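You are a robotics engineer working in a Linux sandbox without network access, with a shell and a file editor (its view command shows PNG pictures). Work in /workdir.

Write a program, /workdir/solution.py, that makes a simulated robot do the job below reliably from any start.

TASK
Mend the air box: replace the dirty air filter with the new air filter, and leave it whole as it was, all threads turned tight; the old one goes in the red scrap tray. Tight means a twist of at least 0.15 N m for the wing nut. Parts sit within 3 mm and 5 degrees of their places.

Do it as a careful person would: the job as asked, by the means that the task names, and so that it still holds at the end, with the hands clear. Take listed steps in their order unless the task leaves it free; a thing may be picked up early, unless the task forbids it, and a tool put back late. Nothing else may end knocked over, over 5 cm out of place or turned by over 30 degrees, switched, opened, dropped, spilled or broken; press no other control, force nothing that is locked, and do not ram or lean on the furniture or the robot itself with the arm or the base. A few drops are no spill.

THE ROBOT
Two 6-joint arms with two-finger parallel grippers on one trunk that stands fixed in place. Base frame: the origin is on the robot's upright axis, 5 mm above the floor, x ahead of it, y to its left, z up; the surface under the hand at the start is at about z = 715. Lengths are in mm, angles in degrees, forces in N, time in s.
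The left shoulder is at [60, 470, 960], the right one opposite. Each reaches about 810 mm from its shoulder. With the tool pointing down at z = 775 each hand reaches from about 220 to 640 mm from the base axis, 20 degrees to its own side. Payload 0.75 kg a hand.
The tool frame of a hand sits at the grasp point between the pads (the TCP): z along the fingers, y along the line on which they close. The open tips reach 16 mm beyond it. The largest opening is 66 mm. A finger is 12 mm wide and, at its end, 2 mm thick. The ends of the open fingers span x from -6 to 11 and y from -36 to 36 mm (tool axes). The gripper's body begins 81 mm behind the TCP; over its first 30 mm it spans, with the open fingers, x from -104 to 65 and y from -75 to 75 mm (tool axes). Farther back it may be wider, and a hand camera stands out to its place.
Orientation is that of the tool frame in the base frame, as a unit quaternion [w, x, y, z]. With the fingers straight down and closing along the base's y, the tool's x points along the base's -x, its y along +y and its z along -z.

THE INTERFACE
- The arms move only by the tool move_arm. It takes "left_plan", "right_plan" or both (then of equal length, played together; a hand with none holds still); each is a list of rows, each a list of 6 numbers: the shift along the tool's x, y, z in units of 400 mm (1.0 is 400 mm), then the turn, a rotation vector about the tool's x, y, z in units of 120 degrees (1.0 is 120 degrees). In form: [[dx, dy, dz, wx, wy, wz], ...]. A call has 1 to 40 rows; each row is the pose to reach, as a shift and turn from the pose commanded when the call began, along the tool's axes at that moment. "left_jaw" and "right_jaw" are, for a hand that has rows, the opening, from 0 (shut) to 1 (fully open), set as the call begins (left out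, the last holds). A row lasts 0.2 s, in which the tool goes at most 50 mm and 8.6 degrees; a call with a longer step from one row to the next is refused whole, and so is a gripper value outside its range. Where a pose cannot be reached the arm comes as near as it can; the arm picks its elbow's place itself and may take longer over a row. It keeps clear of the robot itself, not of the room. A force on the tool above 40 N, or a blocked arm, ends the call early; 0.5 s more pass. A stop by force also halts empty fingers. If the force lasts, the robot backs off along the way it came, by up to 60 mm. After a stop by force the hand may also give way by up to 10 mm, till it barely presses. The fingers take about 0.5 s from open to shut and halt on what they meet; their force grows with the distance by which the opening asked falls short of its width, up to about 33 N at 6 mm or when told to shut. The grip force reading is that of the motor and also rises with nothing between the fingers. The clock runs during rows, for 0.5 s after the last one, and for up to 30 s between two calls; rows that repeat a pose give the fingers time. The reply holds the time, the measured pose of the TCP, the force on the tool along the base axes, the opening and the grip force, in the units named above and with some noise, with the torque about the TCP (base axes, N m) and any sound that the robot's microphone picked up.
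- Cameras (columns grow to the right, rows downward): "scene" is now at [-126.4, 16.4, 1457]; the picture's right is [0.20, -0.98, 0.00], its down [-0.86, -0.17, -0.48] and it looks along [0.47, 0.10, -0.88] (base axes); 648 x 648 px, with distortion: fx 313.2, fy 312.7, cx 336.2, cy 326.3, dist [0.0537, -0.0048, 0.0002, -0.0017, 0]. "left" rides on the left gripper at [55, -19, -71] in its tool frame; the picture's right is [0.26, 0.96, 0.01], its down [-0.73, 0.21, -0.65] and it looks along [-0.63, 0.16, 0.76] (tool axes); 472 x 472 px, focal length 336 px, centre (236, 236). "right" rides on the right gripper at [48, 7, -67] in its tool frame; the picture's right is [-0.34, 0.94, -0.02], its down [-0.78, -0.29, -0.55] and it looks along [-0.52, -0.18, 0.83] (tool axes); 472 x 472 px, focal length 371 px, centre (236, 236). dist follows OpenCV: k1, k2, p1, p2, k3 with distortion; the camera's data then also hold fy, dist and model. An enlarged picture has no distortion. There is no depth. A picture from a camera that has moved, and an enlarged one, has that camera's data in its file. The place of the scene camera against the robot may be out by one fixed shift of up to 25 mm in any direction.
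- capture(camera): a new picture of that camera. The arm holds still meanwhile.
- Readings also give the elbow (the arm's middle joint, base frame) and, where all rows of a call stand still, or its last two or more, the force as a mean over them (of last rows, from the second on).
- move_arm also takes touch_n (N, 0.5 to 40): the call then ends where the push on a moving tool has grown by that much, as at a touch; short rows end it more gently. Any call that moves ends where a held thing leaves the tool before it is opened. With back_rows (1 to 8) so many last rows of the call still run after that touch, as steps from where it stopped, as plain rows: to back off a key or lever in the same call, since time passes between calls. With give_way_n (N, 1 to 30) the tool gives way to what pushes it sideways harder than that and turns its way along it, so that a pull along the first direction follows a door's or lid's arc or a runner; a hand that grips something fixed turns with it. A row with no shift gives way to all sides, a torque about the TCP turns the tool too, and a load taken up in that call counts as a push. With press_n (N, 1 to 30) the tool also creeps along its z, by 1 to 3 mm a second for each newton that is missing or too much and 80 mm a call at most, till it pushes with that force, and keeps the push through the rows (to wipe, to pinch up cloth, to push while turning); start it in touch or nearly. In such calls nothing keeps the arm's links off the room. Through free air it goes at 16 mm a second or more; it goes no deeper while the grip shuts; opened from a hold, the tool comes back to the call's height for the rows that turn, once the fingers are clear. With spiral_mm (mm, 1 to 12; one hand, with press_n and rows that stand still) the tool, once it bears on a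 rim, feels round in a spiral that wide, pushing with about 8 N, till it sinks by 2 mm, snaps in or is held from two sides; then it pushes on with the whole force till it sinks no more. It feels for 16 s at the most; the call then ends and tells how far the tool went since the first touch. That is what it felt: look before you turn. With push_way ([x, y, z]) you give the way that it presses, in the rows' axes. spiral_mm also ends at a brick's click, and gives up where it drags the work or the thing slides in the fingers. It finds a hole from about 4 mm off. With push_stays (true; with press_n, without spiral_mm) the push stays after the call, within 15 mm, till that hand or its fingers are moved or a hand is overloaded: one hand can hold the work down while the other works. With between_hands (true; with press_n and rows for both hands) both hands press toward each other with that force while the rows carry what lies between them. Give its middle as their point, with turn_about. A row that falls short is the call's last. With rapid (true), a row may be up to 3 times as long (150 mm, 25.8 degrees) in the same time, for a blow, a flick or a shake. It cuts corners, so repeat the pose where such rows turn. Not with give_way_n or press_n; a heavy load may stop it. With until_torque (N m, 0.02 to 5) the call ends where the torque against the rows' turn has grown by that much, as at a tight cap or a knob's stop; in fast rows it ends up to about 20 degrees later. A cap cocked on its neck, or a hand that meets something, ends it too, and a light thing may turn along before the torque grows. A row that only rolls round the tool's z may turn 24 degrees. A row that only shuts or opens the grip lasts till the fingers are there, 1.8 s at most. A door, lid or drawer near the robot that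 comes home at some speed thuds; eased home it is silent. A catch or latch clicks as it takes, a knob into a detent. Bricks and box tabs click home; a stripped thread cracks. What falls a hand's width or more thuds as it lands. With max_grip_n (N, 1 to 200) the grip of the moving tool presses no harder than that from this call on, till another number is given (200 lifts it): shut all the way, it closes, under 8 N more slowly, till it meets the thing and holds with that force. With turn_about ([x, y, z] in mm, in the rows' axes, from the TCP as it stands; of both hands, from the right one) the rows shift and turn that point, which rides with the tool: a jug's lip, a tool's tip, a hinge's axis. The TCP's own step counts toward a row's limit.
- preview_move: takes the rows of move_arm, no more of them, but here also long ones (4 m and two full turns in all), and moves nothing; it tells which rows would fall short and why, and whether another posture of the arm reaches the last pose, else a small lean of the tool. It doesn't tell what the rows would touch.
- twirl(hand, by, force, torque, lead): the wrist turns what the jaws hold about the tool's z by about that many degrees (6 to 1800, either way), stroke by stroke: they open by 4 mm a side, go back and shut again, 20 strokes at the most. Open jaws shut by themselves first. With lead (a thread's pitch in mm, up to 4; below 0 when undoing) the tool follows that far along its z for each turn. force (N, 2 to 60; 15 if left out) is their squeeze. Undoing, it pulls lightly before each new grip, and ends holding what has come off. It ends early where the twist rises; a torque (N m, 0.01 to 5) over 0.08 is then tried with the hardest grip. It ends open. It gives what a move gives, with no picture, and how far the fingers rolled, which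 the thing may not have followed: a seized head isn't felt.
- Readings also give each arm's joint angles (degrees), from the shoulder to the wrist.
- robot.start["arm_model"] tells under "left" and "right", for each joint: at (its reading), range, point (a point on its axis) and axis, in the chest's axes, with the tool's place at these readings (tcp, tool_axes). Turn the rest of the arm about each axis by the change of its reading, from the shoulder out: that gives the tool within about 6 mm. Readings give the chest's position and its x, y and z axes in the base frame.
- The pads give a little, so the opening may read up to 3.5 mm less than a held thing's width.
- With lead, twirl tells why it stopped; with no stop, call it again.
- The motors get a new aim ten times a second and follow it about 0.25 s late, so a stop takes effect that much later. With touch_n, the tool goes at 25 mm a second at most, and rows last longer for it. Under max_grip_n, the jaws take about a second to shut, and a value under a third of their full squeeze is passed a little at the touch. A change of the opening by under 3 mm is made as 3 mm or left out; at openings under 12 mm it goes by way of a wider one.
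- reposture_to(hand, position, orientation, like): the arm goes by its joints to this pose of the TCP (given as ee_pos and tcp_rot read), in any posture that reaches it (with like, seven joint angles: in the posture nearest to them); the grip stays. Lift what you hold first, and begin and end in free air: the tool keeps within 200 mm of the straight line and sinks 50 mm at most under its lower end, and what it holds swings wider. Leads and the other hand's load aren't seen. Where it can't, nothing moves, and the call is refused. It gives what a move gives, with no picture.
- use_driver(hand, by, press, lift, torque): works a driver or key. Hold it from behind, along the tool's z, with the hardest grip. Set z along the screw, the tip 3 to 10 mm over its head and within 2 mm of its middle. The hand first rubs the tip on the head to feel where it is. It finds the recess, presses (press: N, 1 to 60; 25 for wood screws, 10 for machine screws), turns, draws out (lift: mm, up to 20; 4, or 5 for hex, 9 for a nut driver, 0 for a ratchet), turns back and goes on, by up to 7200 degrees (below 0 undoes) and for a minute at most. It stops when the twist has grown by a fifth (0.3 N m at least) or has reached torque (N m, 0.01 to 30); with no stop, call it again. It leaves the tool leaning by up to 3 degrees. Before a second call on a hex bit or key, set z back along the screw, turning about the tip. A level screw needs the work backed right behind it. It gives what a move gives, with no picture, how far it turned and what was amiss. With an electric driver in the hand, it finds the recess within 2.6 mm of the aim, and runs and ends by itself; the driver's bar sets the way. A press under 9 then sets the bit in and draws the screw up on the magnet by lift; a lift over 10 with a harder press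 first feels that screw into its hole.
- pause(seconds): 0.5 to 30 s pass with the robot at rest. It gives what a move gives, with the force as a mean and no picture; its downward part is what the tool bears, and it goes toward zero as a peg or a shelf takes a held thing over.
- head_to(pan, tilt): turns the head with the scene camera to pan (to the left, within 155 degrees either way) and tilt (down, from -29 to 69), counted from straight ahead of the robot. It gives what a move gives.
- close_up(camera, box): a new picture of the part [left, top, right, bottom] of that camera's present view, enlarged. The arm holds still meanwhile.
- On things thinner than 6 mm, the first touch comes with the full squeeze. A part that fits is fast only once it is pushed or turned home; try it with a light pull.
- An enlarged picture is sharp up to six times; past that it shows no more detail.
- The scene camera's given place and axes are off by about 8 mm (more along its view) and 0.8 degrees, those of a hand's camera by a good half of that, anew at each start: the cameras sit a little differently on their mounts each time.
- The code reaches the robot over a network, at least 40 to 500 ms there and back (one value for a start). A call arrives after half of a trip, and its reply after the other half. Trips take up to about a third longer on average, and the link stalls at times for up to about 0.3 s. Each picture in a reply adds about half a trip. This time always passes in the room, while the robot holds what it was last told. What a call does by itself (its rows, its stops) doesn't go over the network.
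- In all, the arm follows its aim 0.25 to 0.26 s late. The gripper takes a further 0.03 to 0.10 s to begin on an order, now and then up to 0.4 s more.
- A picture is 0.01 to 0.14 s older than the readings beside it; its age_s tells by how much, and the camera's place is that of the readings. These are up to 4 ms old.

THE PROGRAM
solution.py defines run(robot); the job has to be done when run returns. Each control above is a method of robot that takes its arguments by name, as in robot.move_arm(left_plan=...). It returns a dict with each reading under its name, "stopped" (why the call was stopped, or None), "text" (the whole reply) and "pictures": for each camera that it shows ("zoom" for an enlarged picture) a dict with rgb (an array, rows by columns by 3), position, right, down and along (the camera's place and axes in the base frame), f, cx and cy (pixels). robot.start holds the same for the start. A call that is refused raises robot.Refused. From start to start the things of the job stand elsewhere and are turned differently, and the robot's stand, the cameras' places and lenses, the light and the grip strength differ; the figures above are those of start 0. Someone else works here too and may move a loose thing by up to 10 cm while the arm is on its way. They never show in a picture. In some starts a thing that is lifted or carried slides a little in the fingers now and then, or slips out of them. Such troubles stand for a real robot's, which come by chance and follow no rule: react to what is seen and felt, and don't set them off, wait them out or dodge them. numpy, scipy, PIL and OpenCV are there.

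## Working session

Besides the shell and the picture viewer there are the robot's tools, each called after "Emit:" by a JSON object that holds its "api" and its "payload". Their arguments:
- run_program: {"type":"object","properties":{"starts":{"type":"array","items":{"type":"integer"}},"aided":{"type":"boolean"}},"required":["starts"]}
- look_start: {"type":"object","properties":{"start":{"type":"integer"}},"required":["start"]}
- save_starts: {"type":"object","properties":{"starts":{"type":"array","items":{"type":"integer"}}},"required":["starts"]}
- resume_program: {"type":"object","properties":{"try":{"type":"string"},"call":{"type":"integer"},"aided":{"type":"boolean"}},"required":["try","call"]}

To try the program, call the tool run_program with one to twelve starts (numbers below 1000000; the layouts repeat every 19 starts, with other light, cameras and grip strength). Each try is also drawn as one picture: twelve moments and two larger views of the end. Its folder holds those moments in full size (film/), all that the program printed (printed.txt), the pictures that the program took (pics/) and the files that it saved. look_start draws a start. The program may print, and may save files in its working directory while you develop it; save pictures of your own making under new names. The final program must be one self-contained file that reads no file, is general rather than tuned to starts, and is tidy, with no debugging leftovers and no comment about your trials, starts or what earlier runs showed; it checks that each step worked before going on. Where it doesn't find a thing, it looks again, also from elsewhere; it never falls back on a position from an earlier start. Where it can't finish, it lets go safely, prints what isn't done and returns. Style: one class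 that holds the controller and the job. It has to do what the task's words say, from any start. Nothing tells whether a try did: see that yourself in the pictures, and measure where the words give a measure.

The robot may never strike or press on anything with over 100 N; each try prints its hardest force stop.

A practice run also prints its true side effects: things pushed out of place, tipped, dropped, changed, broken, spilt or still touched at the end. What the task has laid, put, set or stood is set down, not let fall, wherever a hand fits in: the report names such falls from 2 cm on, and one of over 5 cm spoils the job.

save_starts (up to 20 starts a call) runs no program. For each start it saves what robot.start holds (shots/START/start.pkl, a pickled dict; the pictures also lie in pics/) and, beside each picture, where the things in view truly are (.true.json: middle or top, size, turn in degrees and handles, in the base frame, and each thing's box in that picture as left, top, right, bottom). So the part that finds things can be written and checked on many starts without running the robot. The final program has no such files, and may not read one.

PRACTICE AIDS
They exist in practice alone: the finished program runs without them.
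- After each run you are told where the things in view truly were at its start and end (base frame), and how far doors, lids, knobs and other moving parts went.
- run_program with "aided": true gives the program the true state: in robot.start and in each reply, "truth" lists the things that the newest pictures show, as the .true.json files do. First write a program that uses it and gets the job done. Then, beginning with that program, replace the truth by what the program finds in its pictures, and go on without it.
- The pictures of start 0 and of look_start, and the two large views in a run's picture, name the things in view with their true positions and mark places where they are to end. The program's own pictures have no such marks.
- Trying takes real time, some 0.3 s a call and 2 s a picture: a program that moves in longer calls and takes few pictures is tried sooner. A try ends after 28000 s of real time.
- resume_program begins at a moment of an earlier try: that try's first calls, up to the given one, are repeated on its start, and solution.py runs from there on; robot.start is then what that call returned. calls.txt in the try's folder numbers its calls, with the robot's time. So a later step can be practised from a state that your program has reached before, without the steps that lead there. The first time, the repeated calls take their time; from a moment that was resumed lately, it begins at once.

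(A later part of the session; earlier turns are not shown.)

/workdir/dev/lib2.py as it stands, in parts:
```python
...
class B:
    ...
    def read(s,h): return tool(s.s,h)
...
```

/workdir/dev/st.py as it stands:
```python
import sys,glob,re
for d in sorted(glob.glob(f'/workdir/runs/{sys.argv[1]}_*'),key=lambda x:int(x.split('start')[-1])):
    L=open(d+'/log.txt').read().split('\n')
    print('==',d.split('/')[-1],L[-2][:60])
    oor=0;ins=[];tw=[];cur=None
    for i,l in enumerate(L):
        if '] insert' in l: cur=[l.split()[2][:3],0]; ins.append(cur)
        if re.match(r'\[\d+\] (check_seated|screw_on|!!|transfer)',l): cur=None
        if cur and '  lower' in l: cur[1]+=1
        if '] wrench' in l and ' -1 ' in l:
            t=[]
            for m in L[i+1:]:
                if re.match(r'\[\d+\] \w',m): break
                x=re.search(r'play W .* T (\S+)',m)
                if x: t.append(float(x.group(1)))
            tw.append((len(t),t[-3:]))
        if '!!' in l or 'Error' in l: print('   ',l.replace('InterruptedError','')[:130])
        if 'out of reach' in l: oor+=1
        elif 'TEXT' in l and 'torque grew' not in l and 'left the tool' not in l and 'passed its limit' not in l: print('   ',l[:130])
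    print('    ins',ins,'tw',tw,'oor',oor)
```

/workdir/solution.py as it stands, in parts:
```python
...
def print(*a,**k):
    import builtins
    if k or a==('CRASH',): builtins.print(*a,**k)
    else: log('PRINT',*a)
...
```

Emit:
{"api": "run_program", "payload": {"starts": [167,168,169,170,171,172,173,174,175,176,177,178], "aided": true}}

```text
start 167: the program ran to its end; ended at 1783 s after 1162 calls; force stops 0; side effects: none; picture: runs/060_start167/film.png
truly, at the start (base frame, mm): black air box middle [420.0, -75.0, 757.0], turned -118.0 degrees; new air filter middle [446.0, -277.0, 739.0], turned 39.0 degrees; grey air box cover middle [420.0, -75.0, 784.0], turned -118.0 degrees; wing nut middle [450.0, -18.0, 800.0], turned -118.0 degrees; wing nut middle [390.0, -131.0, 800.0], turned -118.0 degrees; scrap top [291.0, 180.0, 715.0], turned -126.0 degrees; valve spring middle [635.0, -197.0, 730.0], turned -119.0 degrees; red scrap tray middle [291.0, 180.0, 729.0], turned -126.0 degrees; T-handle scraper middle [737.0, 187.0, 905.0], turned 174.0 degrees; small rag middle [753.0, -135.0, 889.0], its own corners [[687.0, -115.0, 882.0], [721.0, -185.0, 868.0], [817.0, -155.0, 901.0], [786.0, -80.0, 892.0]], 79% lying open; yellow cloth middle [388.0, -627.0, 728.0], its own corners [[321.0, -577.0, 712.0], [374.0, -659.0, 712.0], [491.0, -692.0, 712.0], [493.0, -579.0, 721.0]], 24% lying open; cream-handled pick middle [738.0, 160.0, 904.0], turned -9.0 degrees; air box leaflet middle [491.0, 359.0, 844.0], turned -81.0 degrees; narrow oily rag middle [755.0, -34.0, 892.0], its own corners [[681.0, -57.0, 879.0], [762.0, -111.0, 887.0], [823.0, -15.0, 912.0], [739.0, 38.0, 907.0]], 76% lying open; blue tray middle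 [617.0, -625.0, 725.0], turned -81.0 degrees
truly, at the end (base frame, mm): black air box middle [409.0, -75.0, 757.0], turned -114.0 degrees; new air filter middle [410.0, -75.0, 753.0], turned 67.0 degrees; grey air box cover middle [410.0, -74.0, 784.0], turned -114.0 degrees; wing nut middle [435.0, -16.0, 800.0], turned 24.0 degrees; wing nut middle [384.0, -134.0, 800.0], turned 80.0 degrees; dirty air filter middle [287.0, 178.0, 743.0], turned -127.0 degrees; scrap top [291.0, 180.0, 715.0], turned -126.0 degrees; air box leaflet middle [491.0, 359.0, 844.0], turned -81.0 degrees; yellow cloth middle [388.0, -627.0, 728.0], its own corners [[321.0, -577.0, 712.0], [374.0, -659.0, 712.0], [491.0, -692.0, 712.0], [493.0, -579.0, 721.0]], 24% lying open; red scrap tray middle [291.0, 180.0, 729.0], turned -126.0 degrees

start 168: the program ran to its end; ended at 1515 s after 1065 calls; force stops 0; side effects: none; picture: runs/060_start168/film.png
truly, at the start (base frame, mm): black air box middle [429.0, 88.0, 770.0], turned -79.0 degrees; new air filter middle [618.0, -152.0, 752.0], turned -78.0 degrees; grey air box cover middle [429.0, 88.0, 797.0], turned -79.0 degrees; wing nut middle [417.0, 151.0, 812.0], turned -79.0 degrees; wing nut middle [440.0, 25.0, 812.0], turned -79.0 degrees; scrap top [421.0, 428.0, 728.0], turned -107.0 degrees; red scrap tray middle [421.0, 428.0, 741.0], turned -107.0 degrees; valve spring middle [687.0, -38.0, 743.0], turned -117.0 degrees
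truly, at the end (base frame, mm): black air box middle [428.0, 92.0, 770.0], turned -73.0 degrees; grey air box cover middle [429.0, 92.0, 797.0], turned -73.0 degrees; wing nut middle [410.0, 153.0, 812.0], turned 126.0 degrees; wing nut middle [447.0, 30.0, 812.0], turned 75.0 degrees; dirty air filter middle [422.0, 434.0, 756.0], turned -108.0 degrees; scrap top [421.0, 428.0, 728.0], turned -107.0 degrees; red scrap tray middle [421.0, 428.0, 741.0], turned -107.0 degrees; yellow cloth middle [404.0, -448.0, 741.0], its own corners [[344.0, -389.0, 725.0], [386.0, -478.0, 725.0], [498.0, -526.0, 725.0], [515.0, -414.0, 734.0]], 24% lying open; air box leaflet middle [633.0, 490.0, 857.0], turned -88.0 degrees

start 169: the program ran to its end; ended at 1476 s after 943 calls; force stops 0; side effects: none; picture: runs/060_start169/film.png
truly, at the start (base frame, mm): black air box middle [415.0, 191.0, 759.0], turned -93.0 degrees; new air filter middle [462.0, -64.0, 742.0], turned -128.0 degrees; grey air box cover middle [415.0, 191.0, 787.0], turned -93.0 degrees; wing nut middle [419.0, 255.0, 802.0], turned -93.0 degrees; wing nut middle [412.0, 127.0, 802.0], turned -93.0 degrees; scrap top [316.0, 448.0, 718.0], turned -77.0 degrees; red scrap tray middle [316.0, 448.0, 731.0], turned -77.0 degrees; air box leaflet middle [530.0, 609.0, 847.0], turned -78.0 degrees; T-handle scraper middle [770.0, 467.0, 908.0], turned -179.0 degrees; valve spring middle [583.0, 30.0, 733.0], turned -32.0 degrees; cream-handled pick middle [775.0, 441.0, 907.0], turned -2.0 degrees
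truly, at the end (base frame, mm): black air box middle [412.0, 194.0, 759.0], turned -94.0 degrees; grey air box cover middle [412.0, 194.0, 787.0], turned -94.0 degrees; wing nut middle [416.0, 258.0, 802.0], turned -43.0 degrees; wing nut middle [408.0, 130.0, 802.0], turned 115.0 degrees; dirty air filter middle [318.0, 443.0, 746.0], turned -78.0 degrees; scrap top [316.0, 448.0, 718.0], turned -77.0 degrees; red scrap tray middle [316.0, 448.0, 731.0], turned -77.0 degrees; air box leaflet middle [530.0, 609.0, 847.0], turned -78.0 degrees; yellow cloth middle [465.0, -365.0, 731.0], its own corners [[396.0, -318.0, 715.0], [453.0, -398.0, 715.0], [572.0, -425.0, 715.0], [568.0, -312.0, 724.0]], 24% lying open

start 170: the program ran to its end; ended at 1467 s after 1059 calls; force stops 0; side effects: none; picture: runs/060_start170/film.png
truly, at the start (base frame, mm): black air box middle [526.0, 115.0, 772.0], turned -42.0 degrees; new air filter middle [401.0, -171.0, 754.0], turned 116.0 degrees; grey air box cover middle [526.0, 115.0, 799.0], turned -42.0 degrees; wing nut middle [478.0, 158.0, 815.0], turned -42.0 degrees; wing nut middle [574.0, 73.0, 815.0], turned -42.0 degrees; scrap top [367.0, 386.0, 730.0], turned -99.0 degrees; red scrap tray middle [367.0, 386.0, 744.0], turned -99.0 degrees; valve spring middle [544.0, -77.0, 745.0], turned -33.0 degrees; air box leaflet middle [579.0, 515.0, 859.0], turned -87.0 degrees; T-handle scraper middle [824.0, 294.0, 920.0], turned -180.0 degrees
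truly, at the end (base frame, mm): black air box middle [516.0, 109.0, 772.0], turned -44.0 degrees; grey air box cover middle [516.0, 109.0, 799.0], turned -44.0 degrees; wing nut middle [470.0, 153.0, 815.0], turned 176.0 degrees; wing nut middle [562.0, 64.0, 815.0], turned 33.0 degrees; dirty air filter middle [368.0, 377.0, 758.0], turned 81.0 degrees; scrap top [367.0, 386.0, 730.0], turned -99.0 degrees; red scrap tray middle [367.0, 386.0, 744.0], turned -99.0 degrees; yellow cloth middle [331.0, -425.0, 743.0], its own corners [[272.0, -365.0, 727.0], [312.0, -455.0, 727.0], [424.0, -505.0, 727.0], [442.0, -393.0, 736.0]], 24% lying open; air box leaflet middle [579.0, 515.0, 859.0], turned -87.0 degrees

start 171: the program ran to its end; ended at 1367 s after 1005 calls; force stops 0; side effects: none; picture: runs/060_start171/film.png
truly, at the start (base frame, mm): black air box middle [345.0, -10.0, 757.0], turned -141.0 degrees; new air filter middle [418.0, -227.0, 740.0], turned -90.0 degrees; grey air box cover middle [345.0, -10.0, 785.0], turned -141.0 degrees; wing nut middle [395.0, 31.0, 800.0], turned -141.0 degrees; wing nut middle [295.0, -50.0, 800.0], turned -141.0 degrees; scrap top [348.0, 317.0, 716.0], turned -90.0 degrees; valve spring middle [544.0, -195.0, 731.0], turned -125.0 degrees; red scrap tray middle [348.0, 317.0, 729.0], turned -90.0 degrees; small rag middle [750.0, -111.0, 889.0], its own corners [[689.0, -80.0, 882.0], [710.0, -154.0, 869.0], [810.0, -141.0, 901.0], [792.0, -62.0, 893.0]], 79% lying open; yellow cloth middle [309.0, -535.0, 729.0], its own corners [[251.0, -475.0, 713.0], [290.0, -565.0, 713.0], [400.0, -616.0, 713.0], [420.0, -505.0, 721.0]], 24% lying open; narrow oily rag middle [769.0, -11.0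, 893.0], its own corners [[693.0, -22.0, 879.0], [764.0, -88.0, 887.0], [839.0, -4.0, 913.0], [766.0, 62.0, 907.0]], 76% lying open
truly, at the end (base frame, mm): black air box middle [345.0, -5.0, 757.0], turned -139.0 degrees; grey air box cover middle [345.0, -5.0, 785.0], turned -139.0 degrees; wing nut middle [393.0, 36.0, 800.0], turned 31.0 degrees; wing nut middle [296.0, -47.0, 800.0], turned 9.0 degrees; dirty air filter middle [356.0, 319.0, 744.0], turned -89.0 degrees; scrap top [348.0, 317.0, 716.0], turned -90.0 degrees; yellow cloth middle [309.0, -535.0, 729.0], its own corners [[251.0, -475.0, 713.0], [290.0, -565.0, 713.0], [400.0, -616.0, 713.0], [420.0, -505.0, 721.0]], 24% lying open; red scrap tray middle [348.0, 317.0, 729.0], turned -90.0 degrees; air box leaflet middle [562.0, 450.0, 845.0], turned -88.0 degrees

start 172: the program ran to its end; ended at 1746 s after 1022 calls; force stops 0; side effects: none; picture: runs/060_start172/film.png
truly, at the start (base frame, mm): black air box middle [361.0, 21.0, 770.0], turned -152.0 degrees; new air filter middle [344.0, -201.0, 753.0], turned 112.0 degrees; grey air box cover middle [361.0, 21.0, 798.0], turned -152.0 degrees; wing nut middle [417.0, 51.0, 813.0], turned -152.0 degrees; wing nut middle [305.0, -10.0, 813.0], turned -152.0 degrees; scrap top [340.0, 258.0, 729.0], turned -91.0 degrees; red scrap tray middle [340.0, 258.0, 742.0], turned -91.0 degrees; air box leaflet middle [574.0, 433.0, 858.0], turned -92.0 degrees; valve spring middle [579.0, -82.0, 744.0], turned -36.0 degrees; narrow oily rag middle [745.0, 11.0, 906.0], its own corners [[668.0, 3.0, 892.0], [736.0, -66.0, 900.0], [815.0, 15.0, 926.0], [744.0, 84.0, 920.0]], 76% lying open; split pin middle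 [688.0, 249.0, 726.0], turned -140.0 degrees; small rag middle [722.0, -88.0, 903.0], its own corners [[662.0, -55.0, 895.0], [680.0, -130.0, 882.0], [781.0, -121.0, 914.0], [765.0, -41.0, 906.0]], 79% lying open; cylinder head middle [820.0, 320.0, 965.0], turned -42.0 degrees
truly, at the end (base frame, mm): black air box middle [361.0, 21.0, 770.0], turned -150.0 degrees; grey air box cover middle [362.0, 21.0, 798.0], turned -150.0 degrees; wing nut middle [417.0, 53.0, 813.0], turned 110.0 degrees; wing nut middle [306.0, -11.0, 813.0], turned 19.0 degrees; dirty air filter middle [341.0, 258.0, 757.0], turned -91.0 degrees; scrap top [340.0, 258.0, 729.0], turned -91.0 degrees; yellow cloth middle [264.0, -494.0, 742.0], its own corners [[208.0, -431.0, 726.0], [243.0, -522.0, 726.0], [352.0, -579.0, 726.0], [376.0, -468.0, 735.0]], 24% lying open; red scrap tray middle [340.0, 258.0, 742.0], turned -91.0 degrees; air box leaflet middle [574.0, 433.0, 858.0], turned -92.0 degrees; blue tray middle [488.0, -540.0, 739.0], turned -92.0 degrees
truly, parts that move: scooter wheel turns from 0 (shut) to 360 (open) degrees: 0 at the start, 0 to 0 on the way, 0 at the end

start 173: the program ran to its end; ended at 1462 s after 918 calls; force stops 0; side effects: none; picture: runs/060_start173/film.png
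truly, at the start (base frame, mm): black air box middle [277.0, -25.0, 765.0], turned -94.0 degrees; new air filter middle [411.0, -217.0, 747.0], turned 124.0 degrees; grey air box cover middle [277.0, -25.0, 792.0], turned -94.0 degrees; wing nut middle [282.0, 38.0, 808.0], turned -94.0 degrees; wing nut middle [272.0, -89.0, 808.0], turned -94.0 degrees; scrap top [306.0, 224.0, 723.0], turned -91.0 degrees; valve spring middle [526.0, -80.0, 738.0], turned -87.0 degrees; red scrap tray middle [306.0, 224.0, 737.0], turned -91.0 degrees; small rag middle [702.0, -87.0, 897.0], its own corners [[641.0, -57.0, 890.0], [663.0, -131.0, 876.0], [763.0, -117.0, 909.0], [744.0, -38.0, 900.0]], 79% lying open; T-handle scraper middle [734.0, 245.0, 913.0], turned 162.0 degrees; narrow oily rag middle [721.0, 12.0, 900.0], its own corners [[645.0, 1.0, 886.0], [716.0, -65.0, 895.0], [791.0, 20.0, 920.0], [717.0, 86.0, 915.0]], 76% lying open; cream-handled pick middle [730.0, 219.0, 912.0], turned -20.0 degrees; yellow cloth middle [262.0, -513.0, 736.0], its own corners [[204.0, -453.0, 720.0], [243.0, -543.0, 720.0], [354.0, -594.0, 720.0], [374.0, -483.0, 729.0]], 24% lying open; blue tray middle [488.0, -549.0, 733.0], turned -90.0 degrees; air box leaflet middle [520.0, 443.0, 852.0], turned -88.0 degrees
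truly, at the end (base frame, mm): black air box middle [275.0, -27.0, 765.0], turned -94.0 degrees; grey air box cover middle [275.0, -27.0, 792.0], turned -94.0 degrees; wing nut middle [280.0, 37.0, 808.0], turned -63.0 degrees; wing nut middle [270.0, -91.0, 808.0], turned -169.0 degrees; dirty air filter middle [305.0, 215.0, 751.0], turned -91.0 degrees; scrap top [306.0, 224.0, 723.0], turned -91.0 degrees; yellow cloth middle [262.0, -513.0, 736.0], its own corners [[204.0, -453.0, 720.0], [243.0, -543.0, 720.0], [354.0, -594.0, 720.0], [374.0, -483.0, 729.0]], 24% lying open; air box leaflet middle [520.0, 443.0, 852.0], turned -88.0 degrees; red scrap tray middle [306.0, 224.0, 737.0], turned -91.0 degrees; blue tray middle [488.0, -549.0, 733.0], turned -90.0 degrees

start 174: the program ran to its end; ended at 1357 s after 948 calls; force stops 0; side effects: none; picture: runs/060_start174/film.png
truly, at the start (base frame, mm): black air box middle [385.0, 147.0, 764.0], turned -157.0 degrees; new air filter middle [422.0, -179.0, 747.0], turned -84.0 degrees; grey air box cover middle [385.0, 147.0, 792.0], turned -157.0 degrees; wing nut middle [444.0, 172.0, 807.0], turned -157.0 degrees; wing nut middle [326.0, 123.0, 807.0], turned -157.0 degrees; scrap top [309.0, 381.0, 723.0], turned -64.0 degrees; red scrap tray middle [309.0, 381.0, 736.0], turned -64.0 degrees; T-handle scraper middle [738.0, 370.0, 913.0], turned 167.0 degrees; air box leaflet middle [506.0, 527.0, 852.0], turned -86.0 degrees; cream-handled pick middle [736.0, 343.0, 912.0], turned -15.0 degrees; valve spring middle [499.0, -22.0, 738.0], turned -113.0 degrees; narrow oily rag middle [738.0, 140.0, 900.0], its own corners [[663.0, 125.0, 886.0], [738.0, 63.0, 894.0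], [807.0, 152.0, 920.0], [730.0, 213.0, 914.0]], 76% lying open
truly, at the end (base frame, mm): black air box middle [382.0, 151.0, 764.0], turned -157.0 degrees; grey air box cover middle [382.0, 152.0, 792.0], turned -157.0 degrees; wing nut middle [441.0, 176.0, 807.0], turned -44.0 degrees; wing nut middle [323.0, 127.0, 807.0], turned -63.0 degrees; dirty air filter middle [315.0, 379.0, 751.0], turned 117.0 degrees; scrap top [309.0, 381.0, 723.0], turned -64.0 degrees; red scrap tray middle [309.0, 381.0, 736.0], turned -64.0 degrees; air box leaflet middle [506.0, 527.0, 852.0], turned -86.0 degrees; yellow cloth middle [315.0, -414.0, 736.0], its own corners [[253.0, -357.0, 720.0], [298.0, -444.0, 720.0], [411.0, -488.0, 720.0], [424.0, -376.0, 729.0]], 24% lying open; T-handle scraper middle [738.0, 370.0, 913.0], turned 167.0 degrees

start 175: the program ran to its end; ended at 1862 s after 993 calls; force stops 0; side effects: none; picture: runs/060_start175/film.png
truly, at the start (base frame, mm): black air box middle [404.0, 36.0, 770.0], turned -160.0 degrees; new air filter middle [416.0, -225.0, 752.0], turned 11.0 degrees; grey air box cover middle [404.0, 36.0, 797.0], turned -160.0 degrees; wing nut middle [464.0, 57.0, 813.0], turned -160.0 degrees; wing nut middle [344.0, 14.0, 813.0], turned -160.0 degrees; scrap top [347.0, 324.0, 728.0], turned -66.0 degrees; red scrap tray middle [347.0, 324.0, 742.0], turned -66.0 degrees; valve spring middle [589.0, -47.0, 743.0], turned -94.0 degrees; cream-handled pick middle [798.0, 232.0, 917.0], turned -4.0 degrees; air box leaflet middle [572.0, 497.0, 857.0], turned -87.0 degrees; narrow oily rag middle [784.0, 55.0, 905.0], its own corners [[708.0, 43.0, 892.0], [781.0, -22.0, 900.0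], [854.0, 64.0, 925.0], [779.0, 129.0, 920.0]], 76% lying open; small rag middle [768.0, -44.0, 902.0], its own corners [[706.0, -16.0, 895.0], [729.0, -89.0, 881.0], [829.0, -73.0, 914.0], [808.0, 5.0, 905.0]], 79% lying open
truly, at the end (base frame, mm): black air box middle [398.0, 47.0, 770.0], turned -159.0 degrees; grey air box cover middle [399.0, 46.0, 797.0], turned -159.0 degrees; wing nut middle [458.0, 70.0, 813.0], turned 106.0 degrees; wing nut middle [338.0, 24.0, 813.0], turned 7.0 degrees; dirty air filter middle [350.0, 329.0, 756.0], turned 114.0 degrees; scrap top [347.0, 324.0, 728.0], turned -66.0 degrees; yellow cloth middle [338.0, -481.0, 741.0], its own corners [[279.0, -421.0, 725.0], [320.0, -510.0, 725.0], [431.0, -559.0, 725.0], [449.0, -448.0, 734.0]], 24% lying open; red scrap tray middle [347.0, 324.0, 742.0], turned -66.0 degrees; air box leaflet middle [572.0, 497.0, 857.0], turned -87.0 degrees

start 176: the program ran to its end; ended at 1494 s after 1117 calls; force stops 0; side effects: none; picture: runs/060_start176/film.png
truly, at the start (base frame, mm): black air box middle [456.0, -77.0, 770.0], turned -99.0 degrees; new air filter middle [579.0, -272.0, 753.0], turned 57.0 degrees; grey air box cover middle [456.0, -77.0, 798.0], turned -99.0 degrees; wing nut middle [466.0, -14.0, 813.0], turned -99.0 degrees; wing nut middle [445.0, -140.0, 813.0], turned -99.0 degrees; scrap top [314.0, 257.0, 729.0], turned -38.0 degrees; red scrap tray middle [314.0, 257.0, 742.0], turned -38.0 degrees; air box leaflet middle [544.0, 396.0, 858.0], turned -78.0 degrees; valve spring middle [698.0, -201.0, 744.0], turned -115.0 degrees; T-handle scraper middle [803.0, 207.0, 919.0], turned -166.0 degrees
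truly, at the end (base frame, mm): black air box middle [456.0, -74.0, 770.0], turned -105.0 degrees; new air filter middle [455.0, -74.0, 767.0], turned 76.0 degrees; grey air box cover middle [456.0, -73.0, 798.0], turned -104.0 degrees; wing nut middle [472.0, -12.0, 813.0], turned 122.0 degrees; wing nut middle [439.0, -136.0, 813.0], turned 95.0 degrees; dirty air filter middle [316.0, 262.0, 757.0], turned -37.0 degrees; scrap top [314.0, 257.0, 729.0], turned -38.0 degrees; air box leaflet middle [544.0, 396.0, 858.0], turned -78.0 degrees; red scrap tray middle [314.0, 257.0, 742.0], turned -38.0 degrees; yellow cloth middle [474.0, -578.0, 742.0], its own corners [[405.0, -531.0, 726.0], [461.0, -611.0, 726.0], [580.0, -638.0, 726.0], [577.0, -525.0, 735.0]], 24% lying open

start 177: the program ran to its end; ended at 1437 s after 955 calls; force stops 0; side effects: none; picture: runs/060_start177/film.png
truly, at the start (base frame, mm): black air box middle [286.0, -2.0, 759.0], turned -97.0 degrees; new air filter middle [489.0, -265.0, 741.0], turned -78.0 degrees; grey air box cover middle [286.0, -2.0, 786.0], turned -97.0 degrees; wing nut middle [294.0, 61.0, 802.0], turned -97.0 degrees; wing nut middle [278.0, -66.0, 802.0], turned -97.0 degrees; scrap top [307.0, 310.0, 717.0], turned -92.0 degrees; valve spring middle [580.0, -85.0, 732.0], turned -47.0 degrees; small rag middle [719.0, -71.0, 891.0], its own corners [[658.0, -40.0, 884.0], [679.0, -114.0, 870.0], [779.0, -102.0, 903.0], [761.0, -22.0, 895.0]], 79% lying open; red scrap tray middle [307.0, 310.0, 731.0], turned -92.0 degrees; yellow cloth middle [274.0, -491.0, 731.0], its own corners [[216.0, -430.0, 714.0], [254.0, -520.0, 714.0], [364.0, -573.0, 714.0], [386.0, -462.0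, 723.0]], 24% lying open; narrow oily rag middle [738.0, 29.0, 895.0], its own corners [[662.0, 19.0, 881.0], [733.0, -48.0, 889.0], [809.0, 35.0, 915.0], [736.0, 102.0, 909.0]], 76% lying open; T-handle scraper middle [767.0, 265.0, 908.0], turned 178.0 degrees; blue tray middle [499.0, -530.0, 727.0], turned -91.0 degrees; air box leaflet middle [544.0, 434.0, 847.0], turned -90.0 degrees; cream-handled pick middle [770.0, 239.0, 907.0], turned -4.0 degrees
truly, at the end (base frame, mm): black air box middle [282.0, -1.0, 759.0], turned -96.0 degrees; grey air box cover middle [282.0, -1.0, 786.0], turned -97.0 degrees; wing nut middle [289.0, 62.0, 802.0], turned 123.0 degrees; wing nut middle [275.0, -65.0, 802.0], turned 17.0 degrees; dirty air filter middle [307.0, 311.0, 745.0], turned -93.0 degrees; scrap top [307.0, 310.0, 717.0], turned -92.0 degrees; yellow cloth middle [274.0, -491.0, 731.0], its own corners [[216.0, -430.0, 714.0], [254.0, -520.0, 714.0], [364.0, -573.0, 714.0], [386.0, -462.0, 723.0]], 24% lying open; red scrap tray middle [307.0, 310.0, 731.0], turned -92.0 degrees; air box leaflet middle [544.0, 434.0, 847.0], turned -90.0 degrees

start 178: the program ran to its end; ended at 1319 s after 976 calls; force stops 0; side effects: none; picture: runs/060_start178/film.png
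truly, at the start (base frame, mm): black air box middle [362.0, -64.0, 771.0], turned -131.0 degrees; new air filter middle [573.0, -310.0, 753.0], turned 31.0 degrees; grey air box cover middle [362.0, -64.0, 798.0], turned -131.0 degrees; wing nut middle [404.0, -15.0, 814.0], turned -131.0 degrees; wing nut middle [320.0, -112.0, 814.0], turned -131.0 degrees; scrap top [337.0, 258.0, 729.0], turned -58.0 degrees; red scrap tray middle [337.0, 258.0, 743.0], turned -58.0 degrees; valve spring middle [667.0, -205.0, 744.0], turned -98.0 degrees
truly, at the end (base frame, mm): black air box middle [361.0, -66.0, 771.0], turned -131.0 degrees; new air filter middle [362.0, -65.0, 767.0], turned 51.0 degrees; grey air box cover middle [361.0, -66.0, 798.0], turned -131.0 degrees; wing nut middle [403.0, -18.0, 814.0], turned 20.0 degrees; wing nut middle [319.0, -114.0, 814.0], turned 36.0 degrees; dirty air filter middle [335.0, 260.0, 757.0], turned 121.0 degrees; scrap top [337.0, 258.0, 729.0], turned -58.0 degrees; red scrap tray middle [337.0, 258.0, 743.0], turned -58.0 degrees; air box leaflet middle [544.0, 364.0, 859.0], turned -83.0 degrees; yellow cloth middle [381.0, -612.0, 743.0], its own corners [[317.0, -558.0, 726.0], [365.0, -643.0, 726.0], [480.0, -682.0, 726.0], [488.0, -570.0, 735.0]], 24% lying open
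```

```bash
cd /workdir; cp final_057.py solution.py; python3 dev/st.py 060; python3 dev/mg.py 060 056 058 | cut -c1-200
```

```text
== 060_start167 [1162] END real 2012 cpu 94 mem 326
    [430] !! transfer ('the dirty filter slipped out of the fingers') 
    [554] !! transfer ('the new filter lies otherwise than planned for') 
    ins [['new', 2], ['cov', 1], ['fir', 1], ['sec', 2]] tw [(9, [0.45, 0.49, 0.49]), (11, [0.48, 0.45, 0.5])] oor 0
== 060_start168 [1065] END real 1761 cpu 78 mem 334
    ins [['new', 1], ['cov', 1], ['fir', 1], ['sec', 1]] tw [(10, [0.47, 0.43, 0.5]), (10, [0.45, 0.5, 0.52])] oor 0
== 060_start169 [943] END real 1698 cpu 75 mem 315
    ins [['new', 1], ['cov', 1], ['fir', 1], ['sec', 1]] tw [(11, [0.4, 0.42, 0.62]), (11, [0.5, 0.46, 0.58])] oor 0
== 060_start170 [1059] END real 1716 cpu 81 mem 332
    ins [['new', 1], ['cov', 1], ['fir', 1], ['sec', 1]] tw [(8, [0.43, 0.52, 0.46]), (11, [0.44, 0.51, 0.52])] oor 0
== 060_start171 [1005] END real 1604 cpu 73 mem 315
    ins [['new', 2], ['cov', 1], ['fir', 1], ['sec', 1]] tw [(13, [0.49, 0.45, 0.49]), (13, [0.44, 0.43, 0.56])] oor 0
== 060_start172 [1022] END real 1941 cpu 73 mem 319
    ins [['new', 1], ['cov', 1], ['fir', 1], ['sec', 1]] tw [(13, [0.5, 0.46, 0.46]), (10, [0.41, 0.52, 0.46])] oor 0
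== 060_start173 [918] END real 1643 cpu 68 mem 312
    ins [['new', 1], ['cov', 1], ['fir', 1], ['sec', 1]] tw [(9, [0.44, 0.5, 0.49]), (13, [0.43, 0.5, 0.5])] oor 0
== 060_start174 [948] END real 1574 cpu 73 mem 311
    ins [['new', 1], ['cov', 1], ['fir', 1], ['sec', 1]] tw [(8, [0.4, 0.48, 0.51]), (10, [0.51, 0.44, 0.5])] oor 0
== 060_start175 [993] END real 2029 cpu 75 mem 313
    ins [['new', 1], ['cov', 1], ['fir', 1], ['sec', 1]] tw [(12, [0.49, 0.49, 0.5]), (10, [0.43, 0.51, 0.57])] oor 0
== 060_start176 [1117] END real 1735 cpu 80 mem 323
    ins [['new', 1], ['cov', 1], ['fir', 1], ['sec', 1]] tw [(11, [0.44, 0.48, 0.51]), (6, [0.44, 0.5, 0.48])] oor 0
== 060_start177 [955] END real 1643 cpu 75 mem 322
    [420] !! transfer ('the new filter has moved') 
    ins [['new', 1], ['cov', 1], ['fir', 1], ['sec', 1]] tw [(9, [0.5, 0.41, 0.55]), (6, [0.45, 0.47, 0.48])] oor 0
== 060_start178 [976] END real 1572 cpu 73 mem 323
    ins [['new', 2], ['cov', 1], ['fir', 1], ['sec', 1]] tw [(14, [0.46, 0.48, 0.54]), (10, [0.47, 0.39, 0.53])] oor 0
max ang cover 18 1@060_175 0.9@058_165 0.8@056_147 0.7@060_176
max ang dirty 1 1.2@060_167
max ang new 18 2.9@060_178 2.1@060_175 2@056_183 1.6@060_171
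max lower set_down 64 4.3@060_176 3.1@056_145 2.9@056_164 2.1@056_183
max lower set_down tray 18 3.5@060_178 2.9@060_174 2.2@060_167 2.1@060_171
max nut tilt 37 1.7@060_175 1.6@060_173 1.4@060_169 1@060_177
max nut xy 37 1.2@060_174 1.2@058_156 1.1@060_167 1.1@058_165
max nut z(lim -3.5) 37 0.3@058_165 -5.2@060_173 -5.2@060_170 -5.2@056_145
max pos cover 18 2.9@060_171 1.4@056_147 1.3@060_170 1.3@060_168
max pos dirty 1 0.6@060_167
max pos new 18 2.2@060_177 1.9@060_168 1.9@058_156 1.8@060_170
max tray shift 18 13.6@060_171 9.7@060_170 8.8@060_175 7.8@060_174
min calibrate 36 0.74@060_170 0.84@060_173 0.89@060_169 0.89@060_173
min check_tray 18 0.64@060_173 0.67@060_171 0.68@060_176 0.7@060_170
min examine cover box 18 0.66@060_171 0.7@060_174 0.71@060_175 0.75@056_164
min examine dirty box 1 0.76@060_167
min examine dirty tray 18 0.71@060_167 0.75@056_145 0.77@060_172 0.77@060_175
min examine new box 18 0.76@058_156 0.76@060_169 0.79@056_145 0.79@060_172
min examine nut box 37 0.87@060_169 0.9@056_183 0.9@060_170 0.91@060_170
min observed cover 88 1@056_145 1@056_145 1@056_145 1@056_147
min observed first 50 1@056_145 1@056_145 1@056_147 1@056_147
min observed new 101 1@056_145 1@056_145 1@056_145 1@056_145
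min observed second 53 1@056_145 1@056_145 1@056_147 1@056_147
min registered scene 392 0.6@060_171 0.61@060_169 0.62@060_167 0.62@060_178
min sight calibrate airbox 36 0.79@060_173 0.82@060_169 0.83@060_169 0.83@060_176
min sight screw_on nut 433 0.84@060_172 0.86@060_172 0.86@060_172 0.87@060_172
min sight slide_box airbox 18 0.82@056_164 0.83@060_167 0.84@056_183 0.85@056_145
min sight transfer scraptra 18 0.9@060_168 0.93@058_156 0.93@060_173 0.94@060_170
min sight unscrew airbox 72 0.77@056_183 0.78@056_145 0.78@060_167 0.78@060_177
min sight unscrew nut 144 0.58@058_165 0.59@060_175 0.66@060_176 0.7@060_170
min sight wrench airbox 36 0.72@060_170 0.73@060_173 0.75@058_165 0.75@058_165
min sight wrench nut 540 0.8@060_172 0.83@056_164 0.83@056_164 0.83@060_178
min watch box 292 0.59@060_174 0.61@060_174 0.61@060_174 0.68@060_174
```

```bash
cd /workdir; cat src/a_vision.py src/b_job.py > solution.py; cp solution.py final_061.py; rm -rf src_061; cp -r src src_061; awk 'length>120' solution.py; python3 - <<'E'
import ast,re,collections
s=open('/workdir/solution.py').read(); t=ast.parse(s)
words=collections.Counter(re.findall(r'\w+',s))
names=[n.name for n in ast.walk(t) if isinstance(n,(ast.FunctionDef,ast.ClassDef))]+[n.id for n in ast.walk(t) if isinstance(n,ast.Name) and isinstance(n.ctx,ast.Store)]+[a.arg for n in ast.walk(t) if isinstance(n,ast.arguments) for a in n.args]
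print('unused',sorted({n for n in names if words[n]<2}))
for f in ast.walk(t):
    if isinstance(f,ast.FunctionDef):
        st={n.id for n in ast.walk(f) if isinstance(n,ast.Name) and isinstance(n.ctx,ast.Store)}|{a.arg for a in f.args.args}
        ld={n.id for n in ast.walk(f) if isinstance(n,ast.Name) and isinstance(n.ctx,ast.Load)}
        if st-ld-{'_'}: print(f.name,st-ld-{'_'})
print([n.name for n in t.body if isinstance(n,ast.ClassDef)])
E
grep -n -i "truth\|open(\|pickle\|imwrite\|debug\|trial\|start [0-9]" solution.py; grep -n "print(" solution.py
```

```text
unused ['__init__']
['AirBoxRepair']
297:        def misses(trial):
298:            pose = nudged(guess, trial)
467:def footprint(points):
681:        height = chart[footprint(np.vstack([apply(pose, points) for pose in poses]))].max()
815:        place, line = footprint([pose[:3, 3]]), footprint([pose[:3, 3], pic.pose[:3, 3]])
821:                    top, patch = points[points[:, 2] > points[:, 2].max() - 1], footprint(points)
1084:            return grown(hidden, 20) + grown(footprint(apply(item.pose, item.room)), margin) > 0
1091:        between = smooth & footprint(np.vstack([apply(item.pose, item.room) for item in standing]))
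1097:        hull = footprint(np.vstack([GRID[bare], box_room, filter_room]))
1098:        self.table = bare | hull & (behind(self.box) | (grown(footprint(filter_room), 25) > 0))
1113:                    chart = np.maximum(chart, footprint(points) * points[:, 2].max())
1149:                free &= ~footprint(apply(pose, other.room))
1251:        blocked = ~self.table & ~footprint(apply(home, self.box.room))
1256:            swept = footprint(np.vstack([apply(each, self.box.room) for each in (home, pose)]))
1341:            self.table, item.spot = self.table & ~footprint(corners(item.model, goal)), None
1663:                print(f"Starting over, as {trouble}.")
1710:                print(f"Stopped, as {trouble}. Not done: {'; '.join(step[0] for step in steps[index:])}.")
1712:        print("The new filter is in, the box is shut and tight, and the dirty filter is in the scrap tray.")
```

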